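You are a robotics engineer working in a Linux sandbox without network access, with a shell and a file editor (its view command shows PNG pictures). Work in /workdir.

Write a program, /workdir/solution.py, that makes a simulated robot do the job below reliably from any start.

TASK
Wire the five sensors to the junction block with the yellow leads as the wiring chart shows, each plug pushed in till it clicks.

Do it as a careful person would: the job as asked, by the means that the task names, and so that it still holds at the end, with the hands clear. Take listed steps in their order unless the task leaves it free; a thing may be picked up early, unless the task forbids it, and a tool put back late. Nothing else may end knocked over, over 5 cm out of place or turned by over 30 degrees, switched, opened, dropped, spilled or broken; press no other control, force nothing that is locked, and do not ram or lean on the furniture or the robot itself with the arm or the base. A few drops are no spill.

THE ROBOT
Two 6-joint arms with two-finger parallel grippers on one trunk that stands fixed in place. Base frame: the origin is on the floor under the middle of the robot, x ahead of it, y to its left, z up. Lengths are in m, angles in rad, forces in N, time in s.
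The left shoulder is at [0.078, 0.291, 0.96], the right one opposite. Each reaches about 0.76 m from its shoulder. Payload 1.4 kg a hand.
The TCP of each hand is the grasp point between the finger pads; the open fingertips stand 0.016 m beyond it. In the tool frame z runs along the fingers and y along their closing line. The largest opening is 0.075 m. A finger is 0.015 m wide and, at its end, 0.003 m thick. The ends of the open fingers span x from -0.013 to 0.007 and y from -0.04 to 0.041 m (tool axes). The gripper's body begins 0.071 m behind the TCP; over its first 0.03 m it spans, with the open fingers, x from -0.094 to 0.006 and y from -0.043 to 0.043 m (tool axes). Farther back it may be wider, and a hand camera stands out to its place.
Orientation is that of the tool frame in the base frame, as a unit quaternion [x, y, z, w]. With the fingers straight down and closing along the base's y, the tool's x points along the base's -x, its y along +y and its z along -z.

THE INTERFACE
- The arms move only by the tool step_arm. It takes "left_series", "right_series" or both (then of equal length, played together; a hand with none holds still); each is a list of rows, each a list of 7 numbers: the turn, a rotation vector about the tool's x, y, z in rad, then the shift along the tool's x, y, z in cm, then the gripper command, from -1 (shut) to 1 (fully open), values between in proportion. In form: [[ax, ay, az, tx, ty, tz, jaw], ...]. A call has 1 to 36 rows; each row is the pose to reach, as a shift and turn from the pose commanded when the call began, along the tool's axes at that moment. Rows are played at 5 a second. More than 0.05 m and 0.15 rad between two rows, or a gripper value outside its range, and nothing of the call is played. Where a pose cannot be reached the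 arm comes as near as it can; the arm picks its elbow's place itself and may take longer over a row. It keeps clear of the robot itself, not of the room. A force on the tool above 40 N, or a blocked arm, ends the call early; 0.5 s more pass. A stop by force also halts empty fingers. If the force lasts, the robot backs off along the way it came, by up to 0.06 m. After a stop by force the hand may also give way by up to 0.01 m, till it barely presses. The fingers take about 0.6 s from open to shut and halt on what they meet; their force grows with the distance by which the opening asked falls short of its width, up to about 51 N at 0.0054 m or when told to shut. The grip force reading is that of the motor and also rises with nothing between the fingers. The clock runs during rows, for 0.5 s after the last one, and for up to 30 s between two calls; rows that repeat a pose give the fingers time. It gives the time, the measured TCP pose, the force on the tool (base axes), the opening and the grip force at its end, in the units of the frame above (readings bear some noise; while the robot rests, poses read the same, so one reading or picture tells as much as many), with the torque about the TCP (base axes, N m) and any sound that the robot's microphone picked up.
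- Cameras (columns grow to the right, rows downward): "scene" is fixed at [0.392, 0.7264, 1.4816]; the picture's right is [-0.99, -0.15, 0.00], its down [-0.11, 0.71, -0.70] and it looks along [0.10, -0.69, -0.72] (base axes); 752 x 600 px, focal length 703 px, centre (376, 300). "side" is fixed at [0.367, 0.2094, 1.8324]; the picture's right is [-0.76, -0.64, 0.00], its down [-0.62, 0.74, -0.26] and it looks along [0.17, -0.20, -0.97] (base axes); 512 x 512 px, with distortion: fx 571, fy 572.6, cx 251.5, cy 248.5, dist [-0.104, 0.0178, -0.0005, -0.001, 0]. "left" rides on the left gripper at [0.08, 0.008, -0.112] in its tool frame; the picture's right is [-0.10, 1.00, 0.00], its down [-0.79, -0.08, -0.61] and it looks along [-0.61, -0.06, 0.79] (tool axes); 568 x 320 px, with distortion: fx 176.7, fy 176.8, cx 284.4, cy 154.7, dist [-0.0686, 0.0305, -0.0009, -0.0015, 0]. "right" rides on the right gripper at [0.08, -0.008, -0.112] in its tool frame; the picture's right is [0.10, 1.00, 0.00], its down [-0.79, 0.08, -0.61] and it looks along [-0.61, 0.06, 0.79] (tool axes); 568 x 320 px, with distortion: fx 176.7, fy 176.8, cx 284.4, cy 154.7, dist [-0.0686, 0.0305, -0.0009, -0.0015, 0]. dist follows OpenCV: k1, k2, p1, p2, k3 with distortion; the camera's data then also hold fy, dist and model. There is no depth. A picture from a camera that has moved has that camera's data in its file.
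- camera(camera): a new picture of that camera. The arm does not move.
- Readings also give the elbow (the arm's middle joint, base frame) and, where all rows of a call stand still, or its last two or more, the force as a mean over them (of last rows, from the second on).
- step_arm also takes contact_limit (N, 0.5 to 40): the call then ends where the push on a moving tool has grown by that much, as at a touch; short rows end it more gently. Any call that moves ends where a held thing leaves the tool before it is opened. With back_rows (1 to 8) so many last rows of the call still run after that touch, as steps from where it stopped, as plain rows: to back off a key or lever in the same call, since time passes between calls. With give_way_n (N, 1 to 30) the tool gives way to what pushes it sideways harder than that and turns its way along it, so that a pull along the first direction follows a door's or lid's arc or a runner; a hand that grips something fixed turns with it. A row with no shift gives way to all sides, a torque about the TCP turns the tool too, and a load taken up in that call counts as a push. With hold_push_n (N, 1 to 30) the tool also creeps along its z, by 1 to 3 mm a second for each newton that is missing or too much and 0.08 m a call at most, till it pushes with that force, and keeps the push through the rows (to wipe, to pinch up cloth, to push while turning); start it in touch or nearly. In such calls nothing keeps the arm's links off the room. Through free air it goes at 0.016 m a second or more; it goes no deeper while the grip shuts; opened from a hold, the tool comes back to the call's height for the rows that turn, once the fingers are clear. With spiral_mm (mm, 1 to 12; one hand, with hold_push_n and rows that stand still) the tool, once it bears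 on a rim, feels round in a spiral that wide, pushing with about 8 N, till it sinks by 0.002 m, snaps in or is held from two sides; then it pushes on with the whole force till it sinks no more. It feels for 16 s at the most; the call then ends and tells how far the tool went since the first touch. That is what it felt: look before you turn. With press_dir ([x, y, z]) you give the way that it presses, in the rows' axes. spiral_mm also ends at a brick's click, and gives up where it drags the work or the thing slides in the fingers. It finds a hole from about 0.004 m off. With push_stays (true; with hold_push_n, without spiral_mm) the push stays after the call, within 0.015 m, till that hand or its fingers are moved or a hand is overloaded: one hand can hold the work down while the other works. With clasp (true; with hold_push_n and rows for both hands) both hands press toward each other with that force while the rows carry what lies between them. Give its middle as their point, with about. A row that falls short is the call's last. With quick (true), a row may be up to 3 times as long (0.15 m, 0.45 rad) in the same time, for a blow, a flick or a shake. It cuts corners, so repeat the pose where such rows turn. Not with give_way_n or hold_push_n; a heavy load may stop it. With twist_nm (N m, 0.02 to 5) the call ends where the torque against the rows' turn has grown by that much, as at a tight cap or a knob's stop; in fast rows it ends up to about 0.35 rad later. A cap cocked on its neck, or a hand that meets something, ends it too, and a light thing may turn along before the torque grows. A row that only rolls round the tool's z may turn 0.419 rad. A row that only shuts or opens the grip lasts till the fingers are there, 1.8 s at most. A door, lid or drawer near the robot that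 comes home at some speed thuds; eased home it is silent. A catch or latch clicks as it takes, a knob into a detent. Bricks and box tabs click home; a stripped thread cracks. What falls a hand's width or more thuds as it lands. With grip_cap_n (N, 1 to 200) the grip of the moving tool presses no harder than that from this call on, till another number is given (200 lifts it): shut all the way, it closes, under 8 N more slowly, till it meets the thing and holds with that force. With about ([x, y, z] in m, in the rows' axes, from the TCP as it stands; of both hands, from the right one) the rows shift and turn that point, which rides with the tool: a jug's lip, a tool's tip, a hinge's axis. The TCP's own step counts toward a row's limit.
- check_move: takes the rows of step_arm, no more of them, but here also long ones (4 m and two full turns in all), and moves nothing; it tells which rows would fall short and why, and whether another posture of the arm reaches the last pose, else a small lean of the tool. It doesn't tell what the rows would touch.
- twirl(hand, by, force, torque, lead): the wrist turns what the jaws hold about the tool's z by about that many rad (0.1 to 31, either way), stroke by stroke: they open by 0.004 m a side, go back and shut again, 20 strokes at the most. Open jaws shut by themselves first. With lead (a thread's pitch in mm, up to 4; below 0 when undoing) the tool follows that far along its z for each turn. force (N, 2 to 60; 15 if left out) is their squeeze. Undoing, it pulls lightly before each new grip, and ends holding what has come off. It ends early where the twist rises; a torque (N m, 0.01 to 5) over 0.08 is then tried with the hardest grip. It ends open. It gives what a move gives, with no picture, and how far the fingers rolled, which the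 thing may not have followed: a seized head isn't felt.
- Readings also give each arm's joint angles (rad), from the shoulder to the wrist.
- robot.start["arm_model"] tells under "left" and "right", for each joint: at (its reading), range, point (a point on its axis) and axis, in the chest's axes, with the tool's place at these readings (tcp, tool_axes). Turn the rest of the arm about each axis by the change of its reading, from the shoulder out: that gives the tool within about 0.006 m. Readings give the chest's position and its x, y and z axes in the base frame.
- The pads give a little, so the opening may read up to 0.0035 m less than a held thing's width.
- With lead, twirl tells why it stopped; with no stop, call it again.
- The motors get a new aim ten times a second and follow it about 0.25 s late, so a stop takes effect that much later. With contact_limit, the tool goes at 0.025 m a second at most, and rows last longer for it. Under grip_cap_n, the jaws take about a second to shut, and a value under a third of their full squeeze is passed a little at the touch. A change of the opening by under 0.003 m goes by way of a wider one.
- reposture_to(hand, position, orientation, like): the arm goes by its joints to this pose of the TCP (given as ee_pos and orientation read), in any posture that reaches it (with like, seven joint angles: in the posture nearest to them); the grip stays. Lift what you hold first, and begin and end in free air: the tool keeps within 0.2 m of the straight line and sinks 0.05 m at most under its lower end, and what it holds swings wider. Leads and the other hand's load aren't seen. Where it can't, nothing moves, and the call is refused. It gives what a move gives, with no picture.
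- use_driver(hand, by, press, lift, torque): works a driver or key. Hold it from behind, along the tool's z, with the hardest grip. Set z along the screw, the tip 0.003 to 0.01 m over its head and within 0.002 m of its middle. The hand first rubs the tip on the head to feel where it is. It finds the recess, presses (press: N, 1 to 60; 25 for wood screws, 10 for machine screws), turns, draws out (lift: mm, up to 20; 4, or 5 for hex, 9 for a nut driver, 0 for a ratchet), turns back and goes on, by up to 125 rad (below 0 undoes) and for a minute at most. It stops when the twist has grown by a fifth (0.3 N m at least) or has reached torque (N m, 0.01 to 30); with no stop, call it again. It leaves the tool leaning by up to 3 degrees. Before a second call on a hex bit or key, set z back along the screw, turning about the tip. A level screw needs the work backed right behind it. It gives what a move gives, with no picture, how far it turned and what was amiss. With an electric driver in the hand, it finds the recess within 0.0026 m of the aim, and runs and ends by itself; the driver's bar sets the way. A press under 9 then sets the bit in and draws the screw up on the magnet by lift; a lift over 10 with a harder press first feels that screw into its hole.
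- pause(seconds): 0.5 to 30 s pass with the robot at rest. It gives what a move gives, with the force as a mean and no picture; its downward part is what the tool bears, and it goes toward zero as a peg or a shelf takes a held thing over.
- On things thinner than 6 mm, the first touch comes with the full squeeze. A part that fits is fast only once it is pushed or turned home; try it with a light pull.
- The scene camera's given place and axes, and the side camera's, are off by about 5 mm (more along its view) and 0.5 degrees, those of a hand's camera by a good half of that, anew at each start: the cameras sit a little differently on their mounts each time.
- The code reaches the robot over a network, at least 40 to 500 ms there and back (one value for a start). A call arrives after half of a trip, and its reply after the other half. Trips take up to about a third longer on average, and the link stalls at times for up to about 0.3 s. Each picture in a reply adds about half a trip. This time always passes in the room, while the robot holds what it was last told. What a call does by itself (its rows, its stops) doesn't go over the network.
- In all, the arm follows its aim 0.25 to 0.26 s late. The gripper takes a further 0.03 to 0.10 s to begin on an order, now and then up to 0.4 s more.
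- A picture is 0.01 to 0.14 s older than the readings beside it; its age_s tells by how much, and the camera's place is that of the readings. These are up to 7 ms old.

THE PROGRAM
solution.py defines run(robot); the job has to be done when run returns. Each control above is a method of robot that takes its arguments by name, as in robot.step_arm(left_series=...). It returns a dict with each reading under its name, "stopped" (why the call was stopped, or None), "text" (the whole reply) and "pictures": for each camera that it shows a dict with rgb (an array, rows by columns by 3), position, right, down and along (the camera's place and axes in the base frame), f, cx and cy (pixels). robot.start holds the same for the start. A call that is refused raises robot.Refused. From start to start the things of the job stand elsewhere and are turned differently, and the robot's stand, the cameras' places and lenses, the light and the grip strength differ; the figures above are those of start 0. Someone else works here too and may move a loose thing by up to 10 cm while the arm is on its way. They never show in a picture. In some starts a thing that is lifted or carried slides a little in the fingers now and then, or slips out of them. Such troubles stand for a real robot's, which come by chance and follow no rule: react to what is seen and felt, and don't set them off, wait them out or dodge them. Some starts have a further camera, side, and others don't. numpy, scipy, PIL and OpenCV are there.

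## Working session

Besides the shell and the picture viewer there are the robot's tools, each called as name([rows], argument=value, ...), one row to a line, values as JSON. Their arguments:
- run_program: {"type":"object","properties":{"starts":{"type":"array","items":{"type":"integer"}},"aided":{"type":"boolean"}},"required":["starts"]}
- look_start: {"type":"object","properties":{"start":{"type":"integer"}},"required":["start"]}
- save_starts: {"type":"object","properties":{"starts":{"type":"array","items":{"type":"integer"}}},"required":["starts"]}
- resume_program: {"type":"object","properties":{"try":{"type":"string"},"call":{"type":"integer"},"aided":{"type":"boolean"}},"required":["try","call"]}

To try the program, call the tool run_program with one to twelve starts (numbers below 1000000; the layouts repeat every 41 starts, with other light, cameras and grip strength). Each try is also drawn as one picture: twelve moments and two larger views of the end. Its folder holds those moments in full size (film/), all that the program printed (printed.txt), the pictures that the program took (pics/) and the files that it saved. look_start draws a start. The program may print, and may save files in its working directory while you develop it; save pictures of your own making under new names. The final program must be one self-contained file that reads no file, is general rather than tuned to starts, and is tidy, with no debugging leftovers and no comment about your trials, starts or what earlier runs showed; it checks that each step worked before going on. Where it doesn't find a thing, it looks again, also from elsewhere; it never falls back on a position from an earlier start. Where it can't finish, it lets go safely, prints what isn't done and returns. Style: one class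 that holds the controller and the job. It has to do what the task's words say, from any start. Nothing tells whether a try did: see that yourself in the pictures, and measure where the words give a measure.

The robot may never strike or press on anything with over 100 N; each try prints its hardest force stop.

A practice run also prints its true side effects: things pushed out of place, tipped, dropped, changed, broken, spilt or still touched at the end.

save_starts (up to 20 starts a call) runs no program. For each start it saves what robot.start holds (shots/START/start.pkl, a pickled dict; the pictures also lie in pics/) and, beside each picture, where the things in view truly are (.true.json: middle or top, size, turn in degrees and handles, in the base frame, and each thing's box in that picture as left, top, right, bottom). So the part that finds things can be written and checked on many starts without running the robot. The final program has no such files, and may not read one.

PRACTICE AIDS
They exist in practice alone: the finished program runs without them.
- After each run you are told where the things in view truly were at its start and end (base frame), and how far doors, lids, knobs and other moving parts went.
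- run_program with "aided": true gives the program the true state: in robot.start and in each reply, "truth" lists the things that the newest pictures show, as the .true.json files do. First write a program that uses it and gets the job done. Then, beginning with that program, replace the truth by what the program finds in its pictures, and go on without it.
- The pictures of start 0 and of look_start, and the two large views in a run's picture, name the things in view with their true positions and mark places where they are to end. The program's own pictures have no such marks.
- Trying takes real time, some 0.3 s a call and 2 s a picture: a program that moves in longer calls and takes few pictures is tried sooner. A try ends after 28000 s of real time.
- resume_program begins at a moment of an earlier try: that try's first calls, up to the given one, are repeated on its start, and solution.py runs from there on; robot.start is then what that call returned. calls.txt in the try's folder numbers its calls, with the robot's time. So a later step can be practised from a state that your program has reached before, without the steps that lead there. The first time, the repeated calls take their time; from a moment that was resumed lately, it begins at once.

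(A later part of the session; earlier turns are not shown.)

```bash
cd /workdir && cat src/00_head.py src/10_kin.py src/15_clear.py src/20_move.py
```

```text
"""Wire five sensors to the junction block as the wiring chart shows."""
import contextlib
import functools
import itertools
from types import SimpleNamespace as Record

import cv2
import numpy as np
from scipy.optimize import least_squares, linear_sum_assignment
from scipy.spatial.transform import Rotation

HANDS = {"left": 1, "right": -1}
UP = np.array([0.0, 0.0, 1.0])
MM = 0.001

COLOURS = {"blue": (35, 90, 195), "red": (195, 35, 40), "purple": (135, 70, 185),
           "orange": (240, 120, 30), "green": (35, 135, 65), "yellow": (215, 205, 35),
           "white": (235, 235, 235), "dark": (50, 50, 53), "steel": (160, 165, 170),
           "wood": (175, 145, 105)}
YELLOW, WHITE, DARK, STEEL, WOOD = range(5, 10)

# The mounting plate in mm, from the mouth of the middle port: x away from the labels, y along it.
# The sensors bear stripes of the first five colours. WALLS are spots on the far faces.
PORT_Y = (84, 42, 0, -42, -84)
SENSOR_Y = (305, 235, 165, -185, -275)
SENSOR_X, SENSOR_Z, PLATE_Z, TABLE_Z = 2, 8, -26, -32
SOCKETS = np.array([(0, y, 0) for y in PORT_Y] + [(SENSOR_X, y, SENSOR_Z) for y in SENSOR_Y]) * MM
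PORTS, SENSORS = range(5), range(5, 10)
WALLS = np.array([(22.2, y, -23) for y in PORT_Y] + [(19.7, y, -19) for y in SENSOR_Y]) * MM
NAMES = [f"port {p + 1}" for p in PORTS] + [f"the {c} sensor" for c in list(COLOURS)[:YELLOW]]

# The chart in mm, from the middle of its foot: x to the right, y up the leaning card.
CARD, CARD_LEAN = np.array([(-210, 0, -150, 210, 300, 0)]) * MM, np.radians(30)
SQUARE_X, DIGIT_X, ROW_Y = -178, 136, (32, 75, 118, 161, 204)
DIGITS = (((-3, 8), (1, 12), (1, -12)),
          ((-6, 5), (-5, 10), (0, 12), (5, 10), (5, 5), (-5, -9), (-5, -12), (5, -12)),
          ((-6, 7), (-4, 11), (0, 12), (5, 10), (5, 4), (0, 1), (6, -2), (5, -10), (0, -12),
           (-5, -10), (-6, -5)),
          ((3, -12), (3, 12), (0, 12), (-7, -7), (7, -7)),
          ((5, 12), (-5, 12), (-5, 1), (0, 4), (6, 1), (5, -10), (0, -12), (-5, -10), (-6, -6)))

# A plug from its tip back, in mm: where each part begins and ends, its radius and its look.
BLACK, METAL, CABLE = range(3)
PLUG = ((0, 10, 2.2, METAL), (10, 19, 6.3, METAL), (19, 40.5, 5.8, BLACK), (40.5, 51, 3.1, BLACK),
        (51, 59, 2, CABLE))
PLUG_RADIUS, PIN_RADIUS, CABLE_RADIUS, LEAD = 0.0065, 0.0022, 0.002, 0.504
PIN, WAIST, GRIP, TAIL = 0.010, 0.028, 0.033, 0.051

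# The hand in its tool frame.
FINGER_APEX = np.array([0.006, 0.0387, 0.0145])
FINGER = np.array([(7, 0, 15), (-4, 0, 15), (7, 3, 15), (7, 0, -60), (7, 30, -50),
                   (-94, 0, -50)]) * MM
HOOKS = np.array([(0, 0, 0), (-90, 0, -100), (87, 0, -135)]) * MM
WRIST = np.array([-0.044, 0, -0.12])
AJAR, PINCH, CRUISE = 0.022, 0.0075, 0.16
LIGHT, GENTLE, FIRM = 3, 6, 200

# How a plug is pushed home: the force of each push, and how far the hand nods and rolls in it.
PUSHES = ((4, 0, 0), (9, 0, 0), (15, 0, 0), (16, 0.12, 0), (16, -0.12, 0), (17, 0, 0.1),
          (17, 0, -0.1), (20, 0, 0))

# The trunk and the arms' pedestals as boxes, from the chest.
TRUNK = np.array([(-0.2, -0.44, -0.2, 0.16, 0.44, -0.097), (0, 0.25, -0.2, 0.11, 0.35, 0.04),
                  (0, -0.35, -0.2, 0.11, -0.25, 0.04)])
JOINT_STIFFNESS = np.array([80, 80, 80, 12, 12, 12])
JOINT_LAG = np.array([0.005, 0.012, 0.009, 0.010, 0.009, 0.007])

# What is calibrated for each arm, and the spread expected of it.
BASE, OFFSET, SAG, MOUNT, LOCAL = (slice(0, 3), slice(3, 9), slice(9, 13), slice(13, 19),
                                   slice(19, 25))
SPREAD = np.r_[[0.012] * 3, 0.015, 0.01, 0.015, 0.035, 0.025, 0.05, [0.008] * 4,
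               [0.003] * 3, [0.007] * 3, [0.0012] * 3, [0.004] * 3]


def unit(v):
    v = np.asarray(v, float)
    return v / np.maximum(np.linalg.norm(v, axis=-1, keepdims=True), 1e-12)


def distance(a, b):
    return np.linalg.norm(np.subtract(a, b), axis=-1)


def turn(v):
    return Rotation.from_rotvec(v).as_matrix()


def pose(rotation, position):
    matrix = np.eye(4)
    matrix[:3, :3], matrix[:3, 3] = rotation, position
    return matrix


def axes(z, x):
    """The rotation with this z axis and its x axis nearest to x."""
    z = unit(z)
    x = unit(np.asarray(x, float) - np.dot(x, z) * z)
    return np.column_stack([x, np.cross(z, x), z])


def nudge(v):
    """A pose from a shift and a rotation vector."""
    return pose(turn(v[3:]), v[:3])


def between(a, b):
    """The shift and rotation vector that lead from pose a to pose b, in a's axes."""
    step = np.linalg.inv(a) @ b
    return np.r_[step[:3, 3], Rotation.from_matrix(step[:3, :3]).as_rotvec()]


def apply(matrix, points):
    return np.asarray(points, float) @ matrix[:3, :3].T + matrix[:3, 3]


def shifted(matrix, by):
    return pose(matrix[:3, :3], matrix[:3, 3] + by)


def gap(points, boxes):
    """The distance of each point from each box (low corner, high corner); negative inside."""
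    out = np.maximum(boxes[:, :3] - points[:, None], points[:, None] - boxes[:, 3:])
    return np.linalg.norm(np.maximum(out, 0), axis=2) + np.minimum(out.max(2), 0)


def project(view, points, place=None):
    """Pixels of world points; what lies behind the camera lands far outside the picture."""
    place = view.pose if place is None else place
    local = (np.asarray(points, float) - place[:3, 3]) @ place[:3, :3]
    depth = np.maximum(local[..., 2], 1e-5)
    x, y = np.clip(local[..., 0] / depth, -3, 3), np.clip(local[..., 1] / depth, -3, 3)
    k1, k2, p1, p2, k3 = view.dist
    r = x * x + y * y
    gain = 1 + r * (k1 + r * (k2 + r * k3))
    u = x * gain + 2 * p1 * x * y + p2 * (r + 2 * x * x)
    v = y * gain + p1 * (r + 2 * y * y) + 2 * p2 * x * y
    return np.stack([view.K[0, 0] * u + view.K[0, 2], view.K[1, 1] * v + view.K[1, 2]], -1)


def sight(view, pixels):
    """Unit directions of pixels in the world."""
    pixels = np.asarray(pixels, float)
    flat = cv2.undistortPointsIter(pixels.reshape(-1, 1, 2), view.K, view.dist, None, None,
                                   (3, 30, 1e-8)).reshape(-1, 2)
    rays = np.c_[flat, np.ones(len(flat))] @ view.pose[:3, :3].T
    return unit(rays).reshape(pixels.shape[:-1] + (3,))


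def at_height(view, pixels, z):
    rays, eye = sight(view, pixels), view.pose[:3, 3]
    return eye + rays * (z - eye[2]) / np.minimum(rays[..., 2:], -1e-3)


def sample(image, pixels, outside=0.0):
    """The image at a 2-D array of pixels."""
    pixels = np.clip(pixels, -10, 5000).astype(np.float32)
    return cv2.remap(image, pixels[..., 0], pixels[..., 1], cv2.INTER_LINEAR,
                     borderValue=(outside,) * 4)


def blur(image, sigma):
    return cv2.GaussianBlur(image, (0, 0), sigma)


def ramp(value, low, high):
    return np.clip((value - low) / (high - low), 0, 1)


class Wiring:
    """The controller of both arms and the wiring job."""

    def __init__(self, robot):
        self.robot = robot
        self.reading = dict(robot.start)
        self.links = {hand: self.measure_links(hand) for hand in HANDS}
        self.error = {hand: np.zeros(len(SPREAD)) for hand in HANDS}
        self.doubt = {hand: np.diag(SPREAD ** 2) for hand in HANDS}
        self.aim = {hand: self.joints(hand) for hand in HANDS}
        self.load = {hand: np.zeros(6) for hand in HANDS}
        self.pull = {hand: np.zeros(6) for hand in HANDS}
        self.sounds = []
        self.fixed_at = dict(self.aim)
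        self.jaw = {hand: 0.075 for hand in HANDS}
        self.pattern = self.plug_pattern()
        self.plate = None
        self.table = None
        self.chart = None
        self.chart_home = None
        self.chart_place = None
        self.cameras = {}
        self.empty = {}
        self.wiring = {}
        self.seated = set()
        self.tugged = set()
        self.handled = np.zeros(3)
        self.wall_misses = np.zeros(len(WALLS))
        self.layout = None

    # ---------------------------------------------------------------- kinematics

    def measure_links(self, hand):
        """Link lengths and joint ranges, from the arm model turned to a square posture."""
        model = self.robot.start["arm_model"][hand]
        square = np.array([0, 0, 0, np.pi / 2, 0, np.pi / 2, 0])
        chain, points, ranges = pose(np.eye(3), self.robot.start["chest position"]), [], []
        for joint, along in zip((0, 1, 3, 4, 5, 6), (2, 1, 1, 1, 2, 0)):
            point = apply(chain, model["point"][joint])
            axis = chain[:3, :3] @ unit(model["axis"][joint])
            rotation = turn(axis * (square[joint] - model["at"][joint]))
            chain = pose(rotation, point - rotation @ point) @ chain
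            points.append(point)
            ranges.append(np.sort(np.sign(axis[along]) * (model["range"][joint] - square[joint])))
        ranges[-1] = ranges[-1] + (0.05, -0.05)  # The arm strays near the ends of its last joint.
        fore, tcp = points[3] - points[2], apply(chain, model["tcp"])
        return Record(foot=np.r_[points[0][:2], points[1][2]], shoulder=(points[1] - points[0])[0],
                      upper=(points[2] - points[1])[2], fore=np.hypot(fore[0], fore[2]),
                      bend=np.arctan2(fore[0], fore[2]), wrist=(points[4] - points[3])[0],
                      tool=np.array([points[5][2] - tcp[2], 0, tcp[0] - points[4][0]]),
                      ranges=np.array(ranges))

    def forward(self, hand, q):
        arm = self.links[hand]
        fore, pitch = q[1] + q[2] + arm.bend, q[1] + q[2] + q[3]
        reach = (arm.shoulder + arm.upper * np.sin(q[1]) + arm.fore * np.sin(fore)
                 + arm.wrist * np.cos(pitch))
        height = arm.upper * np.cos(q[1]) + arm.fore * np.cos(fore) - arm.wrist * np.sin(pitch)
        a, b, c, d, e = turn([[0, 0, q[0]], [0, pitch, 0], [0, 0, q[4]], [q[5], 0, 0],
                              [0, np.pi / 2, 0]])
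        rotation = a @ b @ c @ d @ e
        return pose(rotation, arm.foot + a @ [reach, 0, height] + rotation @ arm.tool)

    def inverse(self, hand, tool):
        """Joint angles for a pose; beyond reach the elbow's angle leaves its range."""
        arm = self.links[hand]
        centre = apply(tool, -arm.tool) - arm.foot
        swing = np.arctan2(centre[1], centre[0])
        m = turn([0, 0, -swing]) @ tool[:3, :3]
        pitch = np.arctan2(-m[2, 2], m[0, 2])
        reach = np.hypot(centre[0], centre[1]) - arm.shoulder - arm.wrist * np.cos(pitch)
        height = centre[2] + arm.wrist * np.sin(pitch)
        cosine = (reach ** 2 + height ** 2 - arm.upper ** 2 - arm.fore ** 2) / (
            2 * arm.upper * arm.fore)
        elbow = np.arccos(max(cosine, -1)) if cosine <= 1 else 1 - cosine
        lean = np.arctan2(reach, height) - np.arctan2(arm.fore * np.sin(elbow),
                                                      arm.upper + arm.fore * np.cos(elbow))
        return np.array([swing, lean, elbow - arm.bend, pitch - lean - elbow + arm.bend,
                         np.arcsin(np.clip(m[1, 2], -1, 1)), np.arctan2(m[1, 0], m[1, 1])])

    def jacobian(self, hand, q, point):
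        """How a point of the tool moves with each joint."""
        here = apply(self.forward(hand, q), point)
        return np.array([apply(self.forward(hand, q + 1e-5 * step), point) - here
                         for step in np.eye(6)]).T / 1e-5

    def margin(self, hand, q):
        """How far (rad) a posture is from the joints' ends and from a straight elbow."""
        arm = self.links[hand]
        return min((q - arm.ranges[:, 0]).min(), (arm.ranges[:, 1] - q).min(),
                   (q[2] + arm.bend - 0.2) / 2)

    def read_pose(self, hand):
        return pose(Rotation.from_quat(self.reading[hand + "_orientation"]).as_matrix(),
                    self.reading[hand + "_ee_pos"])

    def joints(self, hand):
        return self.inverse(hand, self.read_pose(hand))

    @staticmethod
    def joint_error(q, error):
        pitch = q[1] + q[2] + q[3]
        load = [2 * np.sin(q[1]) - 1, np.cos(q[1] + q[2]) - 1, np.cos(pitch),
                np.sin(pitch) * np.sin(q[4])]
        return error[OFFSET] + np.r_[0, error[SAG] * load, 0]

    def kinship(self, hand, q):
        """How much of the error seen at the last camera fix still holds in posture q."""
        return np.exp(-np.linalg.norm(q - self.fixed_at[hand]) / 0.8)

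    def tool(self, hand, q=None, error=None):
        """Where the tool truly is when the joints read q."""
        q = self.joints(hand) if q is None else q
        error = self.error[hand] if error is None else error
        arm = shifted(self.forward(hand, q + self.joint_error(q, error)), error[BASE])
        return arm @ nudge(error[LOCAL] * self.kinship(hand, q))

    def posture(self, hand, tool):
        """The joint readings at which the tool truly has this pose."""
        error = self.error[hand]
        tool = shifted(tool, -error[BASE])
        q = self.inverse(hand, tool) - error[OFFSET]
        tool = tool @ nudge(-error[LOCAL] * self.kinship(hand, q))
        return self.inverse(hand, tool) - self.joint_error(q, error)

    # ----------------------------------------------------------------- clearance

    @staticmethod
    def fittings():
        """The plate, the block and the sensors as boxes in the plate's frame."""
        return np.array([(-55, -340, TABLE_Z, 35, 350, PLATE_Z), (-40, -110, TABLE_Z, 22, 110, 0)]
                        + [(-38, y - 25, TABLE_Z, 20, y + 25, SENSOR_Z) for y in SENSOR_Y]) * MM

    def obstacles(self):
        """The block, the sensors and the seated plugs as boxes in the plate's frame."""
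        return np.vstack([self.fittings()[1:]] + [
            np.tile(SOCKETS[s], 2) + np.array([-5, -5, 0, 5, 5, 40]) * MM for s in self.seated])

    def on_plate(self, points):
        return apply(np.linalg.inv(self.plate), points)

    def ground(self, points):
        """The height of the table or the plate under each of these points."""
        low, high = self.fittings()[0].reshape(2, 3)
        points = self.on_plate(points)
        above_plate = ((points > low) & (points < high))[..., :2].all(-1)
        return self.table + (PLATE_Z - TABLE_Z) * MM * above_plate

    @staticmethod
    def hand_balls(opening):
        """Balls that cover the fingers, the gripper and the camera: centres and radii."""
        balls = [(-44, 0, z, 33) for z in (-120, -150, -180, -205)]
        balls += [(87, 0, -125, 17), (55, 0, -132, 8), (20, 0, -138, 8)]
        for side in (1, -1):
            balls += [(x, 30 * side, -86, 17) for x in (-80, -44, -8)]
            for t in np.linspace(0.1, 1, 6):
                y = side * (opening / MM / 2 + 1.5 + 18 * t)
                balls += [(5 - 3 * t, y, 14 - 60 * t, 2 + 6 * t),
                          (-2 - 84 * t, y, 14 - 68 * t, 2 + 6 * t)]
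        balls = np.array(balls) * MM
        return balls[:, :3], balls[:, 3]

    def room(self, hand, tool, push=None, point=None):
        """The hand's clearance (m) in a pose, where 0.1 rad to a joint's end counts as 1 cm."""
        aim = self.posture(hand, tool)
        if self.margin(hand, aim) < 0:
            return 0.1 * self.margin(hand, aim)
        room = 0.1 * self.margin(hand, aim)
        if push is not None:
            aim = aim + self.strain(hand, aim, push, point)
        centres, radii = self.hand_balls(AJAR)
        balls, chest = apply(tool, centres), self.robot.start["chest position"]
        boxes = [*self.obstacles(), (-1, -1, -1, 1, 1, TABLE_Z * MM - 0.008),
                 (-0.1, -1, -1, 1, -0.5, 0.08)]
        gaps = [gap(self.on_plate(balls), np.array(boxes)), gap(balls - chest, TRUNK),
                gap(apply(self.forward(hand, aim), centres) - chest, TRUNK)]
        if self.chart is not None:
            gaps.append(gap(apply(np.linalg.inv(self.chart), balls), CARD) - 0.012)
        return min(room, 0.1 * self.margin(hand, aim), (np.hstack(gaps).min(1) - radii).min())

    def tangle(self, tool, more=()):
        """How many of a hand's fingertips, heel and camera are among the finished leads' loops.

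        The sensors in more count as wired already.
        """
        wired = [s for s in SENSORS if s in more or {s, self.wiring.get(s)} <= self.seated]
        spans = [np.sort(SOCKETS[[s, self.wiring[s]], 1]) for s in wired]
        loops = [(-0.02, low - 0.02, -1, 0.12, high + 0.02, 0.07) for low, high in spans]
        gaps = gap(self.on_plate(apply(tool, HOOKS)), np.reshape(loops, (-1, 6)))
        return ramp(gaps.min(1, initial=1), 0.05, 0).sum()

    def nearest_posture(self, hand, tool):
        """A posture within the joints' ranges that has the tool at or near this pose."""
        arm = self.links[hand]
        for _ in range(30):
            q = self.posture(hand, tool)
            if q[2] + arm.bend > 0.3:
                break
            tool = shifted(tool, 0.005 * unit((arm.foot - tool[:3, 3]) * [1, 1, 0]))
        return np.clip(q, arm.ranges[:, 0] + 0.03, arm.ranges[:, 1] - 0.03)

    # -------------------------------------------------------------------- motion

    def note(self, reply):
        self.reading = reply
        self.sounds += str(reply.get("heard", "")).replace(",", " ").split()
        return reply

    def force(self, hand):
        return np.array(self.reading.get(hand + "_mean force",
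                                         self.reading[hand + "_contact_force"]))

    def rows(self, hand, origin, postures):
        origin = self.forward(hand, origin)
        moves = [between(origin, self.forward(hand, q)) for q in postures]
        return {hand + "_series": [np.r_[m[3:], 100 * m[:3], self.jaw[hand] / 0.0375 - 1].tolist()
                                   for m in moves]}

    def relax(self, hand):
        """Command the arm to be where it is, so that its command is known again."""
        here = self.read_pose(hand)
        self.aim[hand] = self.joints(hand)
        self.load[hand] = self.pull[hand] = np.zeros(6)
        for away in (0, 0.005, 0.015):
            goal = shifted(here, [away, 0, away])
            try:
                self.note(self.robot.reposture_to(
                    hand=hand, position=goal[:3, 3].tolist(),
                    orientation=Rotation.from_matrix(goal[:3, :3]).as_quat().tolist(),
                    like=list(self.reading[hand + "_joint angles"])))
            except self.robot.Refused:
                continue
            self.aim[hand] = self.inverse(hand, goal)
            return

    def play(self, hand, postures, **options):
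        """Command these postures in turn, in steps short enough; True if all were played."""
        path = [self.aim[hand]]
        for goal in postures:
            start = path[-1]
            for count in itertools.count(1):
                steps = [start + (goal - start) * k / count for k in range(count + 1)]
                tools = [self.forward(hand, q) for q in steps]
                moves = np.array([between(a, b) for a, b in zip(tools, tools[1:])])
                if (np.linalg.norm(moves.reshape(-1, 2, 3), axis=2) < (0.04, 0.14)).all():
                    break
            path += steps[1:]
        for first in range(0, len(path) - 1, 36):
            part = path[first:first + 37]
            reply = self.note(self.robot.step_arm(**self.rows(hand, part[0], part[1:]), **options))
            self.aim[hand] = part[-1]
            if reply["stopped"] or "out of reach" in reply["text"]:
                for stopped in HANDS if reply["stopped"] else [hand]:
                    self.relax(stopped)
                return False
        return True

    def set_jaw(self, hand, opening, rows=2, **options):
        self.jaw[hand] = opening
        return self.play(hand, [self.aim[hand]] * rows, **options)

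    @staticmethod
    def lag(q):
        """How far each joint trails its command through friction."""
        return JOINT_LAG * [1, 0.55 + 1.1 * max(np.sin(q[1]), 0), 1, 1, 1, 1]

    def strain(self, hand, q, push, point):
        """How far the commands must lead the soft joints for a point of the tool to push so."""
        return self.jacobian(hand, q, point).T @ push / JOINT_STIFFNESS

    def glide(self, hand, goal, step=0.02, push=(0, 0, 0), point=(0, 0, 0), urge=2.0, **options):
        """Take the tool along a straight line, at its end pushing with a point of it.

        Each joint's command leads by its friction; a joint that fell short before leads by more,
        up to urge times as much.
        """
        q = self.joints(hand)
        start = self.tool(hand)
        move = between(start, goal)
        before = self.load[hand]
        after = self.pull[hand] + self.strain(hand, self.posture(hand, goal), push, point)
        count = int(np.ceil(max(np.linalg.norm(move[:3]) / step, np.linalg.norm(move[3:]) / 0.1,
                                np.abs(after - before).max() / 0.015, 1)))
        lead, path = self.aim[hand] - q - before, []
        for k in range(1, count + 1):
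            ahead = self.posture(hand, start @ nudge(move * k / count))
            way, lag = np.sign(ahead - q), self.lag(ahead)
            share = ramp(np.abs(ahead - q) * count, 0.0005, 0.002)
            lead = np.clip(lead + share * (way * np.maximum(way * lead, 0.7 * lag) - lead),
                           -urge * lag, urge * lag)
            path.append(ahead + lead + before + (after - before) * k / count)
            q = ahead
        self.load[hand] = after
        return self.play(hand, path + path[-1:], **options)

    def settle(self, hand, goal, point, within, tries=4):
        """Close in on a pose until a point of the tool is within these x, y, z bounds of it.

        With a plug in the hand, what the joints trail by beyond their friction is the pull of
        its cable, and is made up for.
        """
        for _ in range(tries):
            if (np.abs(apply(goal, point) - apply(self.tool(hand), point)) < within).all():
                break
            if self.holds_plug(hand):
                lag = self.lag(self.joints(hand))
                lead = self.aim[hand] - self.joints(hand) - self.load[hand]
                pull = self.pull[hand] + lead - np.clip(lead, -1.5 * lag, 1.5 * lag)
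                self.load[hand] = self.pull[hand] = np.clip(pull, -7 * lag, 7 * lag)
            self.glide(hand, goal, 0.008)

    def route(self, hand, goal, height):
        """Postures up to this height over the plate, across, and down."""
        first, last = self.joints(hand), self.nearest_posture(hand, goal)
        if self.parked(hand):
            first[0] = 0.6 * HANDS[hand]
        ends = np.array([self.tool(hand, first)[:3, 3], goal[:3, 3]])
        tops = np.c_[ends[:, :2], np.maximum(ends[:, 2], self.plate[2, 3] + height)]
        count = int(max(np.linalg.norm(tops[1] - tops[0]) / 0.035,
                        np.abs(last - first).max() / 0.12)) + 2
        rise, fall = ((tops - ends)[:, 2] / 0.035 + 2).astype(int)
        stations = [(0, p) for p in np.linspace(ends[0], tops[0], rise)[1:-1]]
        stations += zip(np.linspace(0, 1, count), np.linspace(*tops, count))
        stations += [(1, p) for p in np.linspace(tops[1], ends[1], fall)[1:-1]]
        path = []
        for share, place in stations:
            rotation = self.tool(hand, first + share * (last - first))[:3, :3]
            path.append(self.nearest_posture(hand, pose(rotation, place)))
        return path + [last]

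    def feel(self, hand, tools):
        """Go through these poses in short steps; False as soon as something tugs at the hand."""
        for tool in tools:
            first, last = self.aim[hand], self.nearest_posture(hand, tool)
            way = distance(*(apply(self.forward(hand, q), HOOKS) for q in (first, last))).max()
            for q in np.linspace(first, last, int(way / 0.02) + 2)[1:]:
                self.play(hand, [q])
                lever = self.tool(hand)[:3, 3] - self.links[hand].foot
                if np.linalg.norm(np.cross(lever, self.force(hand))) > 2.8:
                    self.tugged |= self.seated
                    return False
        return True

    def get_clear(self, hand, toward):
        """Raise the hand higher than the loops reach, and a little toward a place.

        Where a loop tugs at its heel or at its camera, the hand tips that down to shed it. A loop
        that stays lies between the fingers: then the hand lets go again, and this gives False.
        """
        self.p('CLEAR', round(self.tangle(self.tool(hand)), 1))  #DEV
        start, nod, jaw = self.tool(hand), 0, self.jaw[hand]
        aside = (toward - start[:3, 3]) * [1, 1, 0]
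        aside *= 0.1 / max(np.linalg.norm(aside), 0.1)
        tools = rising = [shifted(start, (self.table + height - start[2, 3]) * UP + share * aside)
                          for height, share in ((0.14, 0), (0.19, 0.3), (0.25, 1))]
        for _ in range(6):
            if self.feel(hand, tools):
                break
            if nod and self.jaw[hand] < AJAR:
                self.p('TRAPPED'); [self.look(c, tag='trapped') for c in self.cameras]  #DEV
                self.play(hand, self.route(hand, start, -np.inf))
                self.set_jaw(hand, AJAR)
                tools, nod = rising, 0
                continue
            tool = self.tool(hand)
            wrist, side = apply(tool, WRIST) - 0.03 * UP, tool[:3, 1]
            at_heel = side @ self.reading[hand + "_ft_torque"] > -0.05 * self.force(hand)[2]
            nod = -nod or (1.2 if at_heel else -1.2)
            self.p('SHED', nod, self.on_plate(tool[:3, 3]), self.force(hand), self.reading[hand + '_ft_torque']); [self.look(c, tag='caught') for c in self.cameras]  #DEV
            rotation = turn(nod * side) @ axes(-UP, np.cross(UP, side))
            tipped = pose(rotation, wrist - rotation @ WRIST)
            self.play(hand, [self.nearest_posture(hand, shifted(tool, -0.02 * UP))])
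            tools = [shifted(tipped, max(self.table + height - wrist[2], 0) * UP)
                     for height in (0.22, 0.32, 0.42)]
        return self.jaw[hand] == jaw

    def travel(self, hand, goal, height=CRUISE, onward=()):
        """Take the hand to a pose, and on to these postures; True if it got there.

        Where the finished leads' loops stand, it goes straight down, and up by feel.
        """
        self.load[hand] = self.pull[hand] = np.zeros(6)
        leaves, enters = (tool[2, 3] < self.table + 0.08 and self.tangle(tool) > 0
                          for tool in (self.tool(hand), goal))
        if leaves and not self.get_clear(hand, goal[:3, 3]):
            return False
        path = self.route(hand, goal, max(height, CRUISE) if leaves or enters else height)
        path += onward
        arrived = self.play(hand, path + path[-1:])
        if not arrived:
            self.tugged |= self.seated
        return arrived

    def parked(self, hand):
        return HANDS[hand] * self.joints(hand)[0] > 1.5

    def park(self, hand):
        """Swing an arm out to its side, clear of the other arm and of the cameras' views."""
        ahead, aside = (np.array([HANDS[hand] * swing, -0.1, 0.15, 1.35, 0, 0])
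                        for swing in (0.6, 1.75))
        if self.plate is None:
            self.play(hand, [ahead, aside])
        elif not self.parked(hand):
            self.travel(hand, self.tool(hand, ahead), 0.2, [aside])
```

```bash
cd /workdir && cat src/50_hand.py
```

```text
    # ------------------------------------------------------------- picking a plug

    def grip_pose(self, plug, style):
        """The pose that grips a lying plug with the fingertips down, and how it is then held."""
        heading = turn(style.yaw * UP) @ plug.way
        rotation = turn(style.lean * heading) @ axes(
            heading * np.sin(style.tilt) - UP * np.cos(style.tilt), heading)
        point = plug.waist + (WAIST - style.back) * plug.way
        corners = np.vstack([(FINGER[:3] + [-style.toe, style.radius + MM, MM]) * [1, side, 1]
                             for side in (1, -1)]) @ rotation.T + point
        depth = ((corners[:, 2] - self.ground(corners)) / rotation[2, 2]).max()
        pinch = np.array([style.toe, 0, depth])
        way = rotation.T @ heading * np.sign(np.cos(style.yaw))
        return (pose(rotation, point - rotation @ pinch),
                Record(pinch=pinch, way=way, tip=pinch + style.back * way))

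    @staticmethod
    def styles(kind, tries=0):
        """Ways to grip, the best first: a plug to plug it in, to shift it or to pull, or a cable."""
        yaws, leans = np.array([0, 0.25, -0.25]), np.array([0, 0.13, -0.13, 0.26, -0.26])
        tilts, back, radius, toe = (0.35, 0.25, 0.12), GRIP, PLUG_RADIUS, 0
        if kind != "plug":
            yaws = np.add.outer([0] if kind == "pull" else [0, np.pi], np.linspace(-1, 1, 9)).ravel()
            tilts, back, radius, toe = (0, 0.4, -0.3, -0.55, -0.8), WAIST, CABLE_RADIUS, -0.006
        if kind in ("shift", "pull"):
            leans, radius = np.r_[leans, 0.38, -0.38], PLUG_RADIUS
            back = (WAIST, 0.017, 0.036)[tries % 3]
        return sorted((Record(yaw=yaw, tilt=tilt, lean=lean, back=back, radius=radius, toe=toe * tilt,
                              cost=1.5 * abs(np.sin(yaw)) + 1.5 * abs(lean) + abs(tilt - tilts[0]))
                       for yaw, tilt, lean in itertools.product(yaws, tilts, leans)),
                      key=lambda style: style.cost)

    def plan_grip(self, hand, plug, styles):
        """The best of these ways to grip that has room and some reach to spare, or None."""
        best, lowest = None, np.inf
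        for style in styles if distance(plug.waist[:2], self.links[hand].foot[:2]) < 0.75 else ():
            if style.cost >= lowest:
                break
            tool, held = self.grip_pose(plug, style)
            cost = style.cost + 3 * max(0.12 - self.margin(hand, self.posture(hand, tool)), 0)
            if cost < lowest and held.pinch[2] < 0.0152 and all(
                    self.room(hand, shifted(tool, up * UP)) > 0.003 for up in (0, 0.03)):
                best, lowest = style, cost
        return best

    def opening(self, hand):
        return self.reading[hand + "_opening"]

    def holds_plug(self, hand):
        return 0.011 < self.opening(hand) < 0.0142

    def lower(self, hand, goal):
        """Bring the fingertips down in this pose till they touch the table; the pose there."""
        self.settle(hand, shifted(goal, 0.013 * UP), np.zeros(3), (0.0015, 0.0015, 0.004))
        for depth in (0.003, 0.006, 0.009, 0.012):
            self.glide(hand, shifted(goal, -depth * UP), 0.004, urge=1.3)
            height = self.tool(hand)[2, 3] - goal[2, 3]
            if height + depth > 0.0025:
                break
        if height > 0.0025:
            # A finger stands on a cable or on the plate's edge: draw it in and go on down.
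            self.p('high', *self.err(hand, goal))  #DEV
            self.glide(hand, shifted(goal, height * UP), urge=0.5)
            self.set_jaw(hand, self.jaw[hand] - 0.006, grip_cap_n=GENTLE)
            self.glide(hand, shifted(goal, -0.002 * UP), 0.003, urge=1)
        self.p('landed', *self.err(hand, goal), self.force(hand))  #DEV
        return shifted(goal, min(height, 0) * UP)

    def approach(self, hand, thing, style, fit):
        """Set the open fingers down around a plug or a cable, guided by the hand's camera.

        Gives the pose there, or None.
        """
        def goal(height):
            return shifted(self.grip_pose(thing, style)[0], height * UP)

        # Shut, the fingers pass the loops without getting one between them.
        wide = (AJAR + 0.016 * abs(np.sin(style.yaw))) / abs(np.cos(style.yaw))
        self.jaw[hand] = 0 if self.seated else wide
        if not self.travel(hand, goal(0.06)):
            return None
        planned = thing.way
        for height, reach, swing in ((0.025, 0.014, np.pi), (0.013, 0.006, 0.3)):
            view = self.look(hand)
            seen = fit(view, thing.waist, thing.way, reach, swing, 9000)
            self.p('pick fit', self.on_plate(seen.waist), seen.way, seen.match)  #DEV
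            if seen.match < 0.25:
                thing.missed += 1
                return None
            if not view.fixed:
                seen.waist = self.fix_height(view, seen.waist, thing.waist)
            thing.waist, thing.way, thing.checked, thing.missed = seen.waist, seen.way, True, 0
            if thing.way @ planned < 0.8 or self.room(hand, goal(0)) < -0.002:
                return None
            if height < 0.02 and self.jaw[hand] < wide:
                self.set_jaw(hand, wide, rows=1, grip_cap_n=FIRM)
            self.glide(hand, goal(height))
        if (wide - AJAR) * abs(style.lean) > 0.003:
            # Wide open, the lower finger of a leaning hand meets the table too early.
            self.lower(hand, goal((wide - AJAR) * abs(style.lean) / 2))
            self.set_jaw(hand, AJAR, rows=4, grip_cap_n=GENTLE)
        return self.lower(hand, goal(0))

    def pick(self, hand, plug, style):
        """Grip a lying plug; how it is held, or None."""
        landed = self.approach(hand, plug, style, self.fit_plug)
        if landed is None:
            return None
        goal, held = self.grip_pose(plug, style)
        if abs(style.lean) > 0.2:
            # The lower finger of a leaning hand rises as it shuts, so the hand has to follow down.
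            self.glide(hand, landed, push=-7 * abs(style.lean) * UP, urge=1)
            self.p('pushed', *self.err(hand, goal))  #DEV
        self.set_jaw(hand, PINCH, rows=6, grip_cap_n=GENTLE)
        self.p('gentle', self.opening(hand), *self.err(hand, goal))  #DEV
        self.set_jaw(hand, PINCH, rows=3, grip_cap_n=FIRM)
        self.p('shut', self.opening(hand), self.reading[hand + '_gripper_force'], *self.err(hand, goal))  #DEV
        if not self.holds_plug(hand):
            self.let_go(hand)
            return None
        held.tip = held.tip + held.way * ((goal - self.tool(hand))[:3, 3] @ plug.way)
        self.glide(hand, shifted(goal, 0.03 * UP), 0.01)
        return held

    def pick_cable(self, hand, spot, style):
        """Grip a cable that lies on the table; how it is held, or None."""
        goal = self.approach(hand, spot, style, self.fit_cable)
        if goal is None:
            return None
        self.glide(hand, goal, push=-2 * UP, urge=1)
        self.set_jaw(hand, 0, rows=6, grip_cap_n=2 * GENTLE)
        self.glide(hand, shifted(goal, 0.02 * UP), 0.01)
        self.p('cable', self.opening(hand)); self.look(hand, False)  #DEV
        if self.opening(hand) < MM:
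            self.let_go(hand)
            return None
        return self.grip_pose(spot, style)[1]

    def lay_down(self, hand, held, goal, height):
        """Put what the hand holds on the table, in a pose as for gripping it there.

        Gives where a plug then lies, also if it has slipped out before.
        """
        goal = shifted(goal, max(self.table + 0.004 - apply(goal, held.tip)[2], MM) * UP)
        if (self.opening(hand) > self.jaw[hand] + 0.002
                and self.travel(hand, shifted(goal, 0.025 * UP), height)):
            self.glide(hand, goal, 0.008)
        place = np.r_[apply(self.tool(hand), held.pinch)[:2], self.table + PLUG_RADIUS]
        self.let_go(hand)
        return place

    def moved(self, plug, place):
        """Note where a plug has got to."""
        plug.waist, plug.checked, self.handled = place, False, place

    def let_go(self, hand):
        self.pull[hand] = np.zeros(6)
        self.glide(hand, self.tool(hand), urge=1)
        self.set_jaw(hand, max(AJAR, self.opening(hand) + 0.012), rows=3, grip_cap_n=FIRM)
        self.glide(hand, shifted(self.tool(hand), 0.04 * UP), 0.01)

    # ------------------------------------------------- turning a plug and plugging it in

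    def holding(self, held, tip, azimuth, slant=0.0):
        """The tool's pose with a held plug's tip here and its tail slanting away by so much."""
        out = turn(azimuth * UP) @ self.plate[:3, 0]
        tilt = self.angle(held) - slant
        rotation = axes(out * np.sin(tilt) - UP * np.cos(tilt), -out)
        return pose(rotation, tip - rotation @ held.tip)

    @staticmethod
    def angle(held):
        """The angle between a held plug and the fingers."""
        return np.arctan2(held.way[0], held.way[2])

    @staticmethod
    def turned(held, angle):
        """The held plug once it has turned in the fingers to this angle."""
        way = np.array([np.sin(angle), 0, np.cos(angle)])
        centre = held.pinch - 0.0015 * held.way
        return Record(pinch=centre + 0.0015 * way, way=way,
                      tip=centre + way * np.linalg.norm(held.tip - centre))

    def plan_seat(self, hand, held, socket):
        """The best azimuth from which to plug in, or None."""
        options = []
        for azimuth in np.arange(-1.6, 1.61, 0.2):
            tool = self.holding(held, self.mouth(socket), azimuth)
            room = min(self.room(hand, shifted(tool, -PIN * UP), -15 * UP, held.tip),
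                       self.room(hand, shifted(tool, 0.03 * UP)))
            if room > 0.002:
                options.append(Record(azimuth=azimuth,
                                      cost=0.5 * abs(azimuth) + 100 * max(0.012 - room, 0)))
        return min(options, key=lambda option: option.cost, default=None)

    def pivot_pose(self, held, plan, slant):
        """The pose in which the held plug touches the wall at this slant."""
        clear = max(PIN_RADIUS * np.cos(slant), PLUG_RADIUS * np.cos(slant) - PIN * np.sin(slant))
        return self.holding(self.turned(held, plan.angle + slant),
                            plan.spot + clear * self.plate[:3, 0], plan.azimuth, slant)

    def plan_pivot(self, hand, held, socket):
        """Where and how far to turn a held plug so that it can go into this socket, or None."""
        apart = np.abs(WALLS[:, 1] - SOCKETS[socket, 1])
        walls, tolls = np.flatnonzero(apart < 0.2), 1.5 * apart + 0.5 * self.wall_misses
        for other in self.seated:
            tolls += 0.5 * np.exp(-((WALLS[:, 1] - SOCKETS[other, 1]) / 0.06) ** 2)
        plans = []
        for angle in (0.6, 0.48, 0.38, 0.28, 0.18):
            seat = self.plan_seat(hand, self.turned(held, angle + 0.05), socket)
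            for wall, azimuth in itertools.product(walls, (0, 0.25, -0.25) if seat else ()):
                cost = seat.cost + abs(angle - 0.4) + 2 * abs(azimuth) + tolls[wall]
                plans.append(Record(wall=wall, spot=apply(self.plate, WALLS[wall]),
                                    azimuth=azimuth, angle=angle, cost=cost))
        for plan in sorted(plans, key=lambda plan: plan.cost):
            if all(self.room(hand, self.pivot_pose(held, plan, slant), -3 * self.plate[:3, 0],
                             held.tip) > 0.002 for slant in (self.angle(held) - plan.angle, 0.1)):
                return plan
        return None

    def pivot(self, hand, held, plan):
        """Stand the plug upright in a light grip by pressing it against a wall; how it is held."""
        out, slant = turn(plan.azimuth * UP) @ self.plate[:3, 0], self.angle(held) - plan.angle
        start = self.pivot_pose(held, plan, slant)
        if not self.travel(hand, shifted(start, 0.012 * out + 0.01 * UP)):
            return None
        self.look(hand)
        if not self.holds_plug(hand):
            return None
        self.settle(hand, shifted(start, 0.003 * out), held.tip, (0.004, 0.004, 0.002), 2)
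        # The grip is harder on a plug that is held by two of its edges, and after misses.
        least = min(LIGHT + 2 * (self.opening(hand) > 0.013) + float(self.wall_misses.sum()), GENTLE)
        self.set_jaw(hand, PINCH, rows=4, grip_cap_n=least)
        flat, gaps = apply(self.pivot_pose(held, plan, 0), held.pinch), [1, 1]
        for push in (*np.arange(0.8, 6.3, 0.6), 7.2, 8.4, 9.6):
            slant = max(slant - 0.3, 0)
            grip = max(least, float(np.interp(push, (3.2, 3.8, 7.2), (LIGHT, 4.5, GENTLE))))
            if not (self.glide(hand, self.pivot_pose(held, plan, slant), 0.003, -push * out,
                               held.tip, grip_cap_n=grip) and self.holds_plug(hand)):
                break
            gaps.append((apply(self.tool(hand), held.pinch) - flat) @ out)
            if gaps[-1] < -0.0043 or (gaps[-1] < 0.0005 and gaps[-2] - gaps[-1] < 0.0012):
                break
        self.p('pivot', push, np.round(1000 * np.array(gaps[2:]), 1), self.reading[hand + '_gripper_force'])  #DEV
        self.set_jaw(hand, 0 if self.holds_plug(hand) else PINCH, rows=3, grip_cap_n=FIRM)
        view = self.look(hand, fix=False)
        wall = self.surface(view, plan.spot, self.plate[:3, 0])
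        self.report(hand, self.turned(held, plan.angle), 'flat')  #DEV
        self.glide(hand, shifted(self.tool(hand), 0.006 * out), 0.01)
        self.glide(hand, shifted(self.tool(hand), 0.006 * out + 0.04 * UP))
        if not self.holds_plug(hand) or gaps[-1] > 0.005:
            return None
        return self.report(hand, self.see_held([view, self.look(hand)], self.turned(held, plan.angle), wall), 'walled' if wall else 'unwalled')  #DEV
        return self.see_held([view, self.look(hand)], self.turned(held, plan.angle), wall)

    def press(self, hand, held, tool, force, nod=0, roll=0):
        """Push the held plug down where it stands, rocked out of this pose; its tip's height."""
        side = tool[:3, 1]
        rotation = turn(nod * side + roll * np.cross(side, UP)) @ tool[:3, :3]
        goal = pose(rotation, apply(self.tool(hand), held.tip) - rotation @ held.tip)
        self.glide(hand, goal, 0.002, -force * UP, held.tip, urge=1)
        self.p('press', force, np.round(1000 * (apply(self.tool(hand), held.tip) - self.at_mouth), 1), self.force(hand))  #DEV
        return apply(self.tool(hand), held.tip)[2]

    def push_home(self, hand, held, tool):
        """Lower the plug from over its socket, push it in and rock it; True once it clicks."""
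        heard, top = len(self.sounds), apply(tool, held.tip)
        for _ in range(3):
            self.settle(hand, shifted(tool, 0.004 * UP), held.tip, (0.0007, 0.0007, 0.002), 3)
            self.look(hand)
            if distance(apply(self.tool(hand), held.tip)[:2], top[:2]) < MM:
                break
        self.glide(hand, shifted(tool, -0.002 * UP), 0.002, urge=1)
        self.look(hand, False); self.report(hand, held, 'touch')  #DEV
        depths = []
        for push in PUSHES:
            depths.append(top[2] - self.press(hand, held, tool, *push))
            on_rim = len(depths) == 3 and depths[2] < min(0.005, depths[0] + 0.002)
            if on_rim or "snap" in self.sounds[heard:] or not self.holds_plug(hand):
                break
        if "snap" not in self.sounds[heard:]: self.look(hand, False); self.report(hand, held, 'failed')  #DEV
        self.press(hand, held, tool, 19 if "snap" in self.sounds[heard:] else 1)
        return "snap" in self.sounds[heard:]

    def seat(self, hand, held, socket):
        """Plug in an upright plug, feeling around if its pin misses the hole; True if it clicks."""
        def over(plan, ahead, aside):
            tool = self.holding(held, self.mouth(socket), plan.azimuth)
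            return shifted(tool, (ahead * np.cross(tool[:3, 1], UP) + aside * tool[:3, 1]) * MM)

        self.at_mouth = self.mouth(socket)  #DEV
        for height, *offset in ((0.1, 0, 0), (0, -2, 0), (0, 2, 0), (CRUISE, 0, 0), (0, -4, 0),
                                (0, 0, 2), (0, 0, -2)):
            plan = self.plan_seat(hand, held, socket)
            if not plan:
                break
            tool = over(plan, *offset)
            near = distance(tool[:2, 3], self.tool(hand)[:2, 3]) < 0.045
            if not self.travel(hand, shifted(tool, 0.02 * UP), height if near else CRUISE):
                break
            views = [self.look(hand)]
            self.settle(hand, shifted(tool, 0.008 * UP), held.tip, 0.003, 2)
            seen = self.see_held(views + [self.look(hand)], held)
            self.report(hand, held, 'over'); self.report(hand, seen, 'again')  #DEV
            if not self.holds_plug(hand) or seen.match < 0.14:
                break
            if distance(seen.tip, held.tip) > 0.003:
                held, plan = seen, self.plan_seat(hand, seen, socket)
                if not plan:
                    break
                tool = over(plan, 0, 0)
                self.glide(hand, shifted(tool, 0.01 * UP))
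            if self.push_home(hand, held, tool):
                self.seated.add(socket)
                return True
            if not self.holds_plug(hand):
                # The plug may have stayed half in its socket.
                self.p('HALFIN')  #DEV
                self.let_go(hand)
                if self.regrip(hand, held, shifted(tool, -PIN * UP)):
                    self.draw_out(hand, held, tool)
                break
            self.glide(hand, shifted(self.tool(hand), 0.02 * UP), 0.005)
        return False

    def plan_regrip(self, socket, side):
        """How to grip a seated plug, if possible with the hand nearer to a place; or None."""
        lying = Record(waist=apply(self.plate, [0.1, 0, TABLE_Z * MM + PLUG_RADIUS]),
                       way=self.plate[:3, 0])
        picked = self.grip_pose(lying, self.styles("plug")[0])[1]
        for hand, angle in itertools.product(
                sorted(HANDS, key=lambda hand: distance(self.links[hand].foot, side)),
                (0.4, 0.25, 0.6)):
            held = self.turned(picked, angle)
            plan = self.plan_seat(hand, held, socket)
            if plan:
                return hand, held, self.holding(held, self.mouth(socket) - PIN * UP, plan.azimuth)
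        return None

    def regrip(self, hand, held, tool):
        """Grip a plug that stands in a socket, in this pose; True if it is held."""
        self.park(max(HANDS, key=lambda other: other != hand))
        self.jaw[hand] = AJAR
        if not self.travel(hand, shifted(tool, 0.05 * UP)):
            return False
        for height in (0.03, 0):
            self.look(hand)
            self.glide(hand, shifted(tool, height * UP), 0.01)
            self.settle(hand, shifted(tool, height * UP), held.pinch, 0.002, 2)
        self.p('around', *self.err(hand, tool), self.force(hand))  #DEV
        self.set_jaw(hand, 0, rows=4, grip_cap_n=FIRM)
        self.p('gripped', self.opening(hand), *self.err(hand, tool), self.force(hand))  #DEV
        return self.opening(hand) > 0.011

    def draw_out(self, hand, held, tool):
        """Pull the held plug out of its socket, rocking it; True once it is out."""
        low = apply(self.tool(hand), held.tip)[2]
        out = any(self.press(hand, held, tool, -force, *rock) > low + 0.015
                  for force, *rock in PUSHES[1:])
        self.glide(hand, self.tool(hand), urge=1)
        return out and self.holds_plug(hand)

    def press_again(self, socket):
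        """Push a seated plug home once more, for a tug may have raised it."""
        grip = self.plan_regrip(socket, self.mouth(socket))
        if grip:
            self.at_mouth = self.mouth(socket); self.p('AGAIN', socket, grip[0])  #DEV
            if self.regrip(*grip):
                self.tugged.remove(socket)
                for push in PUSHES[3:]:
                    self.press(*grip, *push)
            self.let_go(grip[0])
            self.get_clear(grip[0], self.mouth(socket))
```

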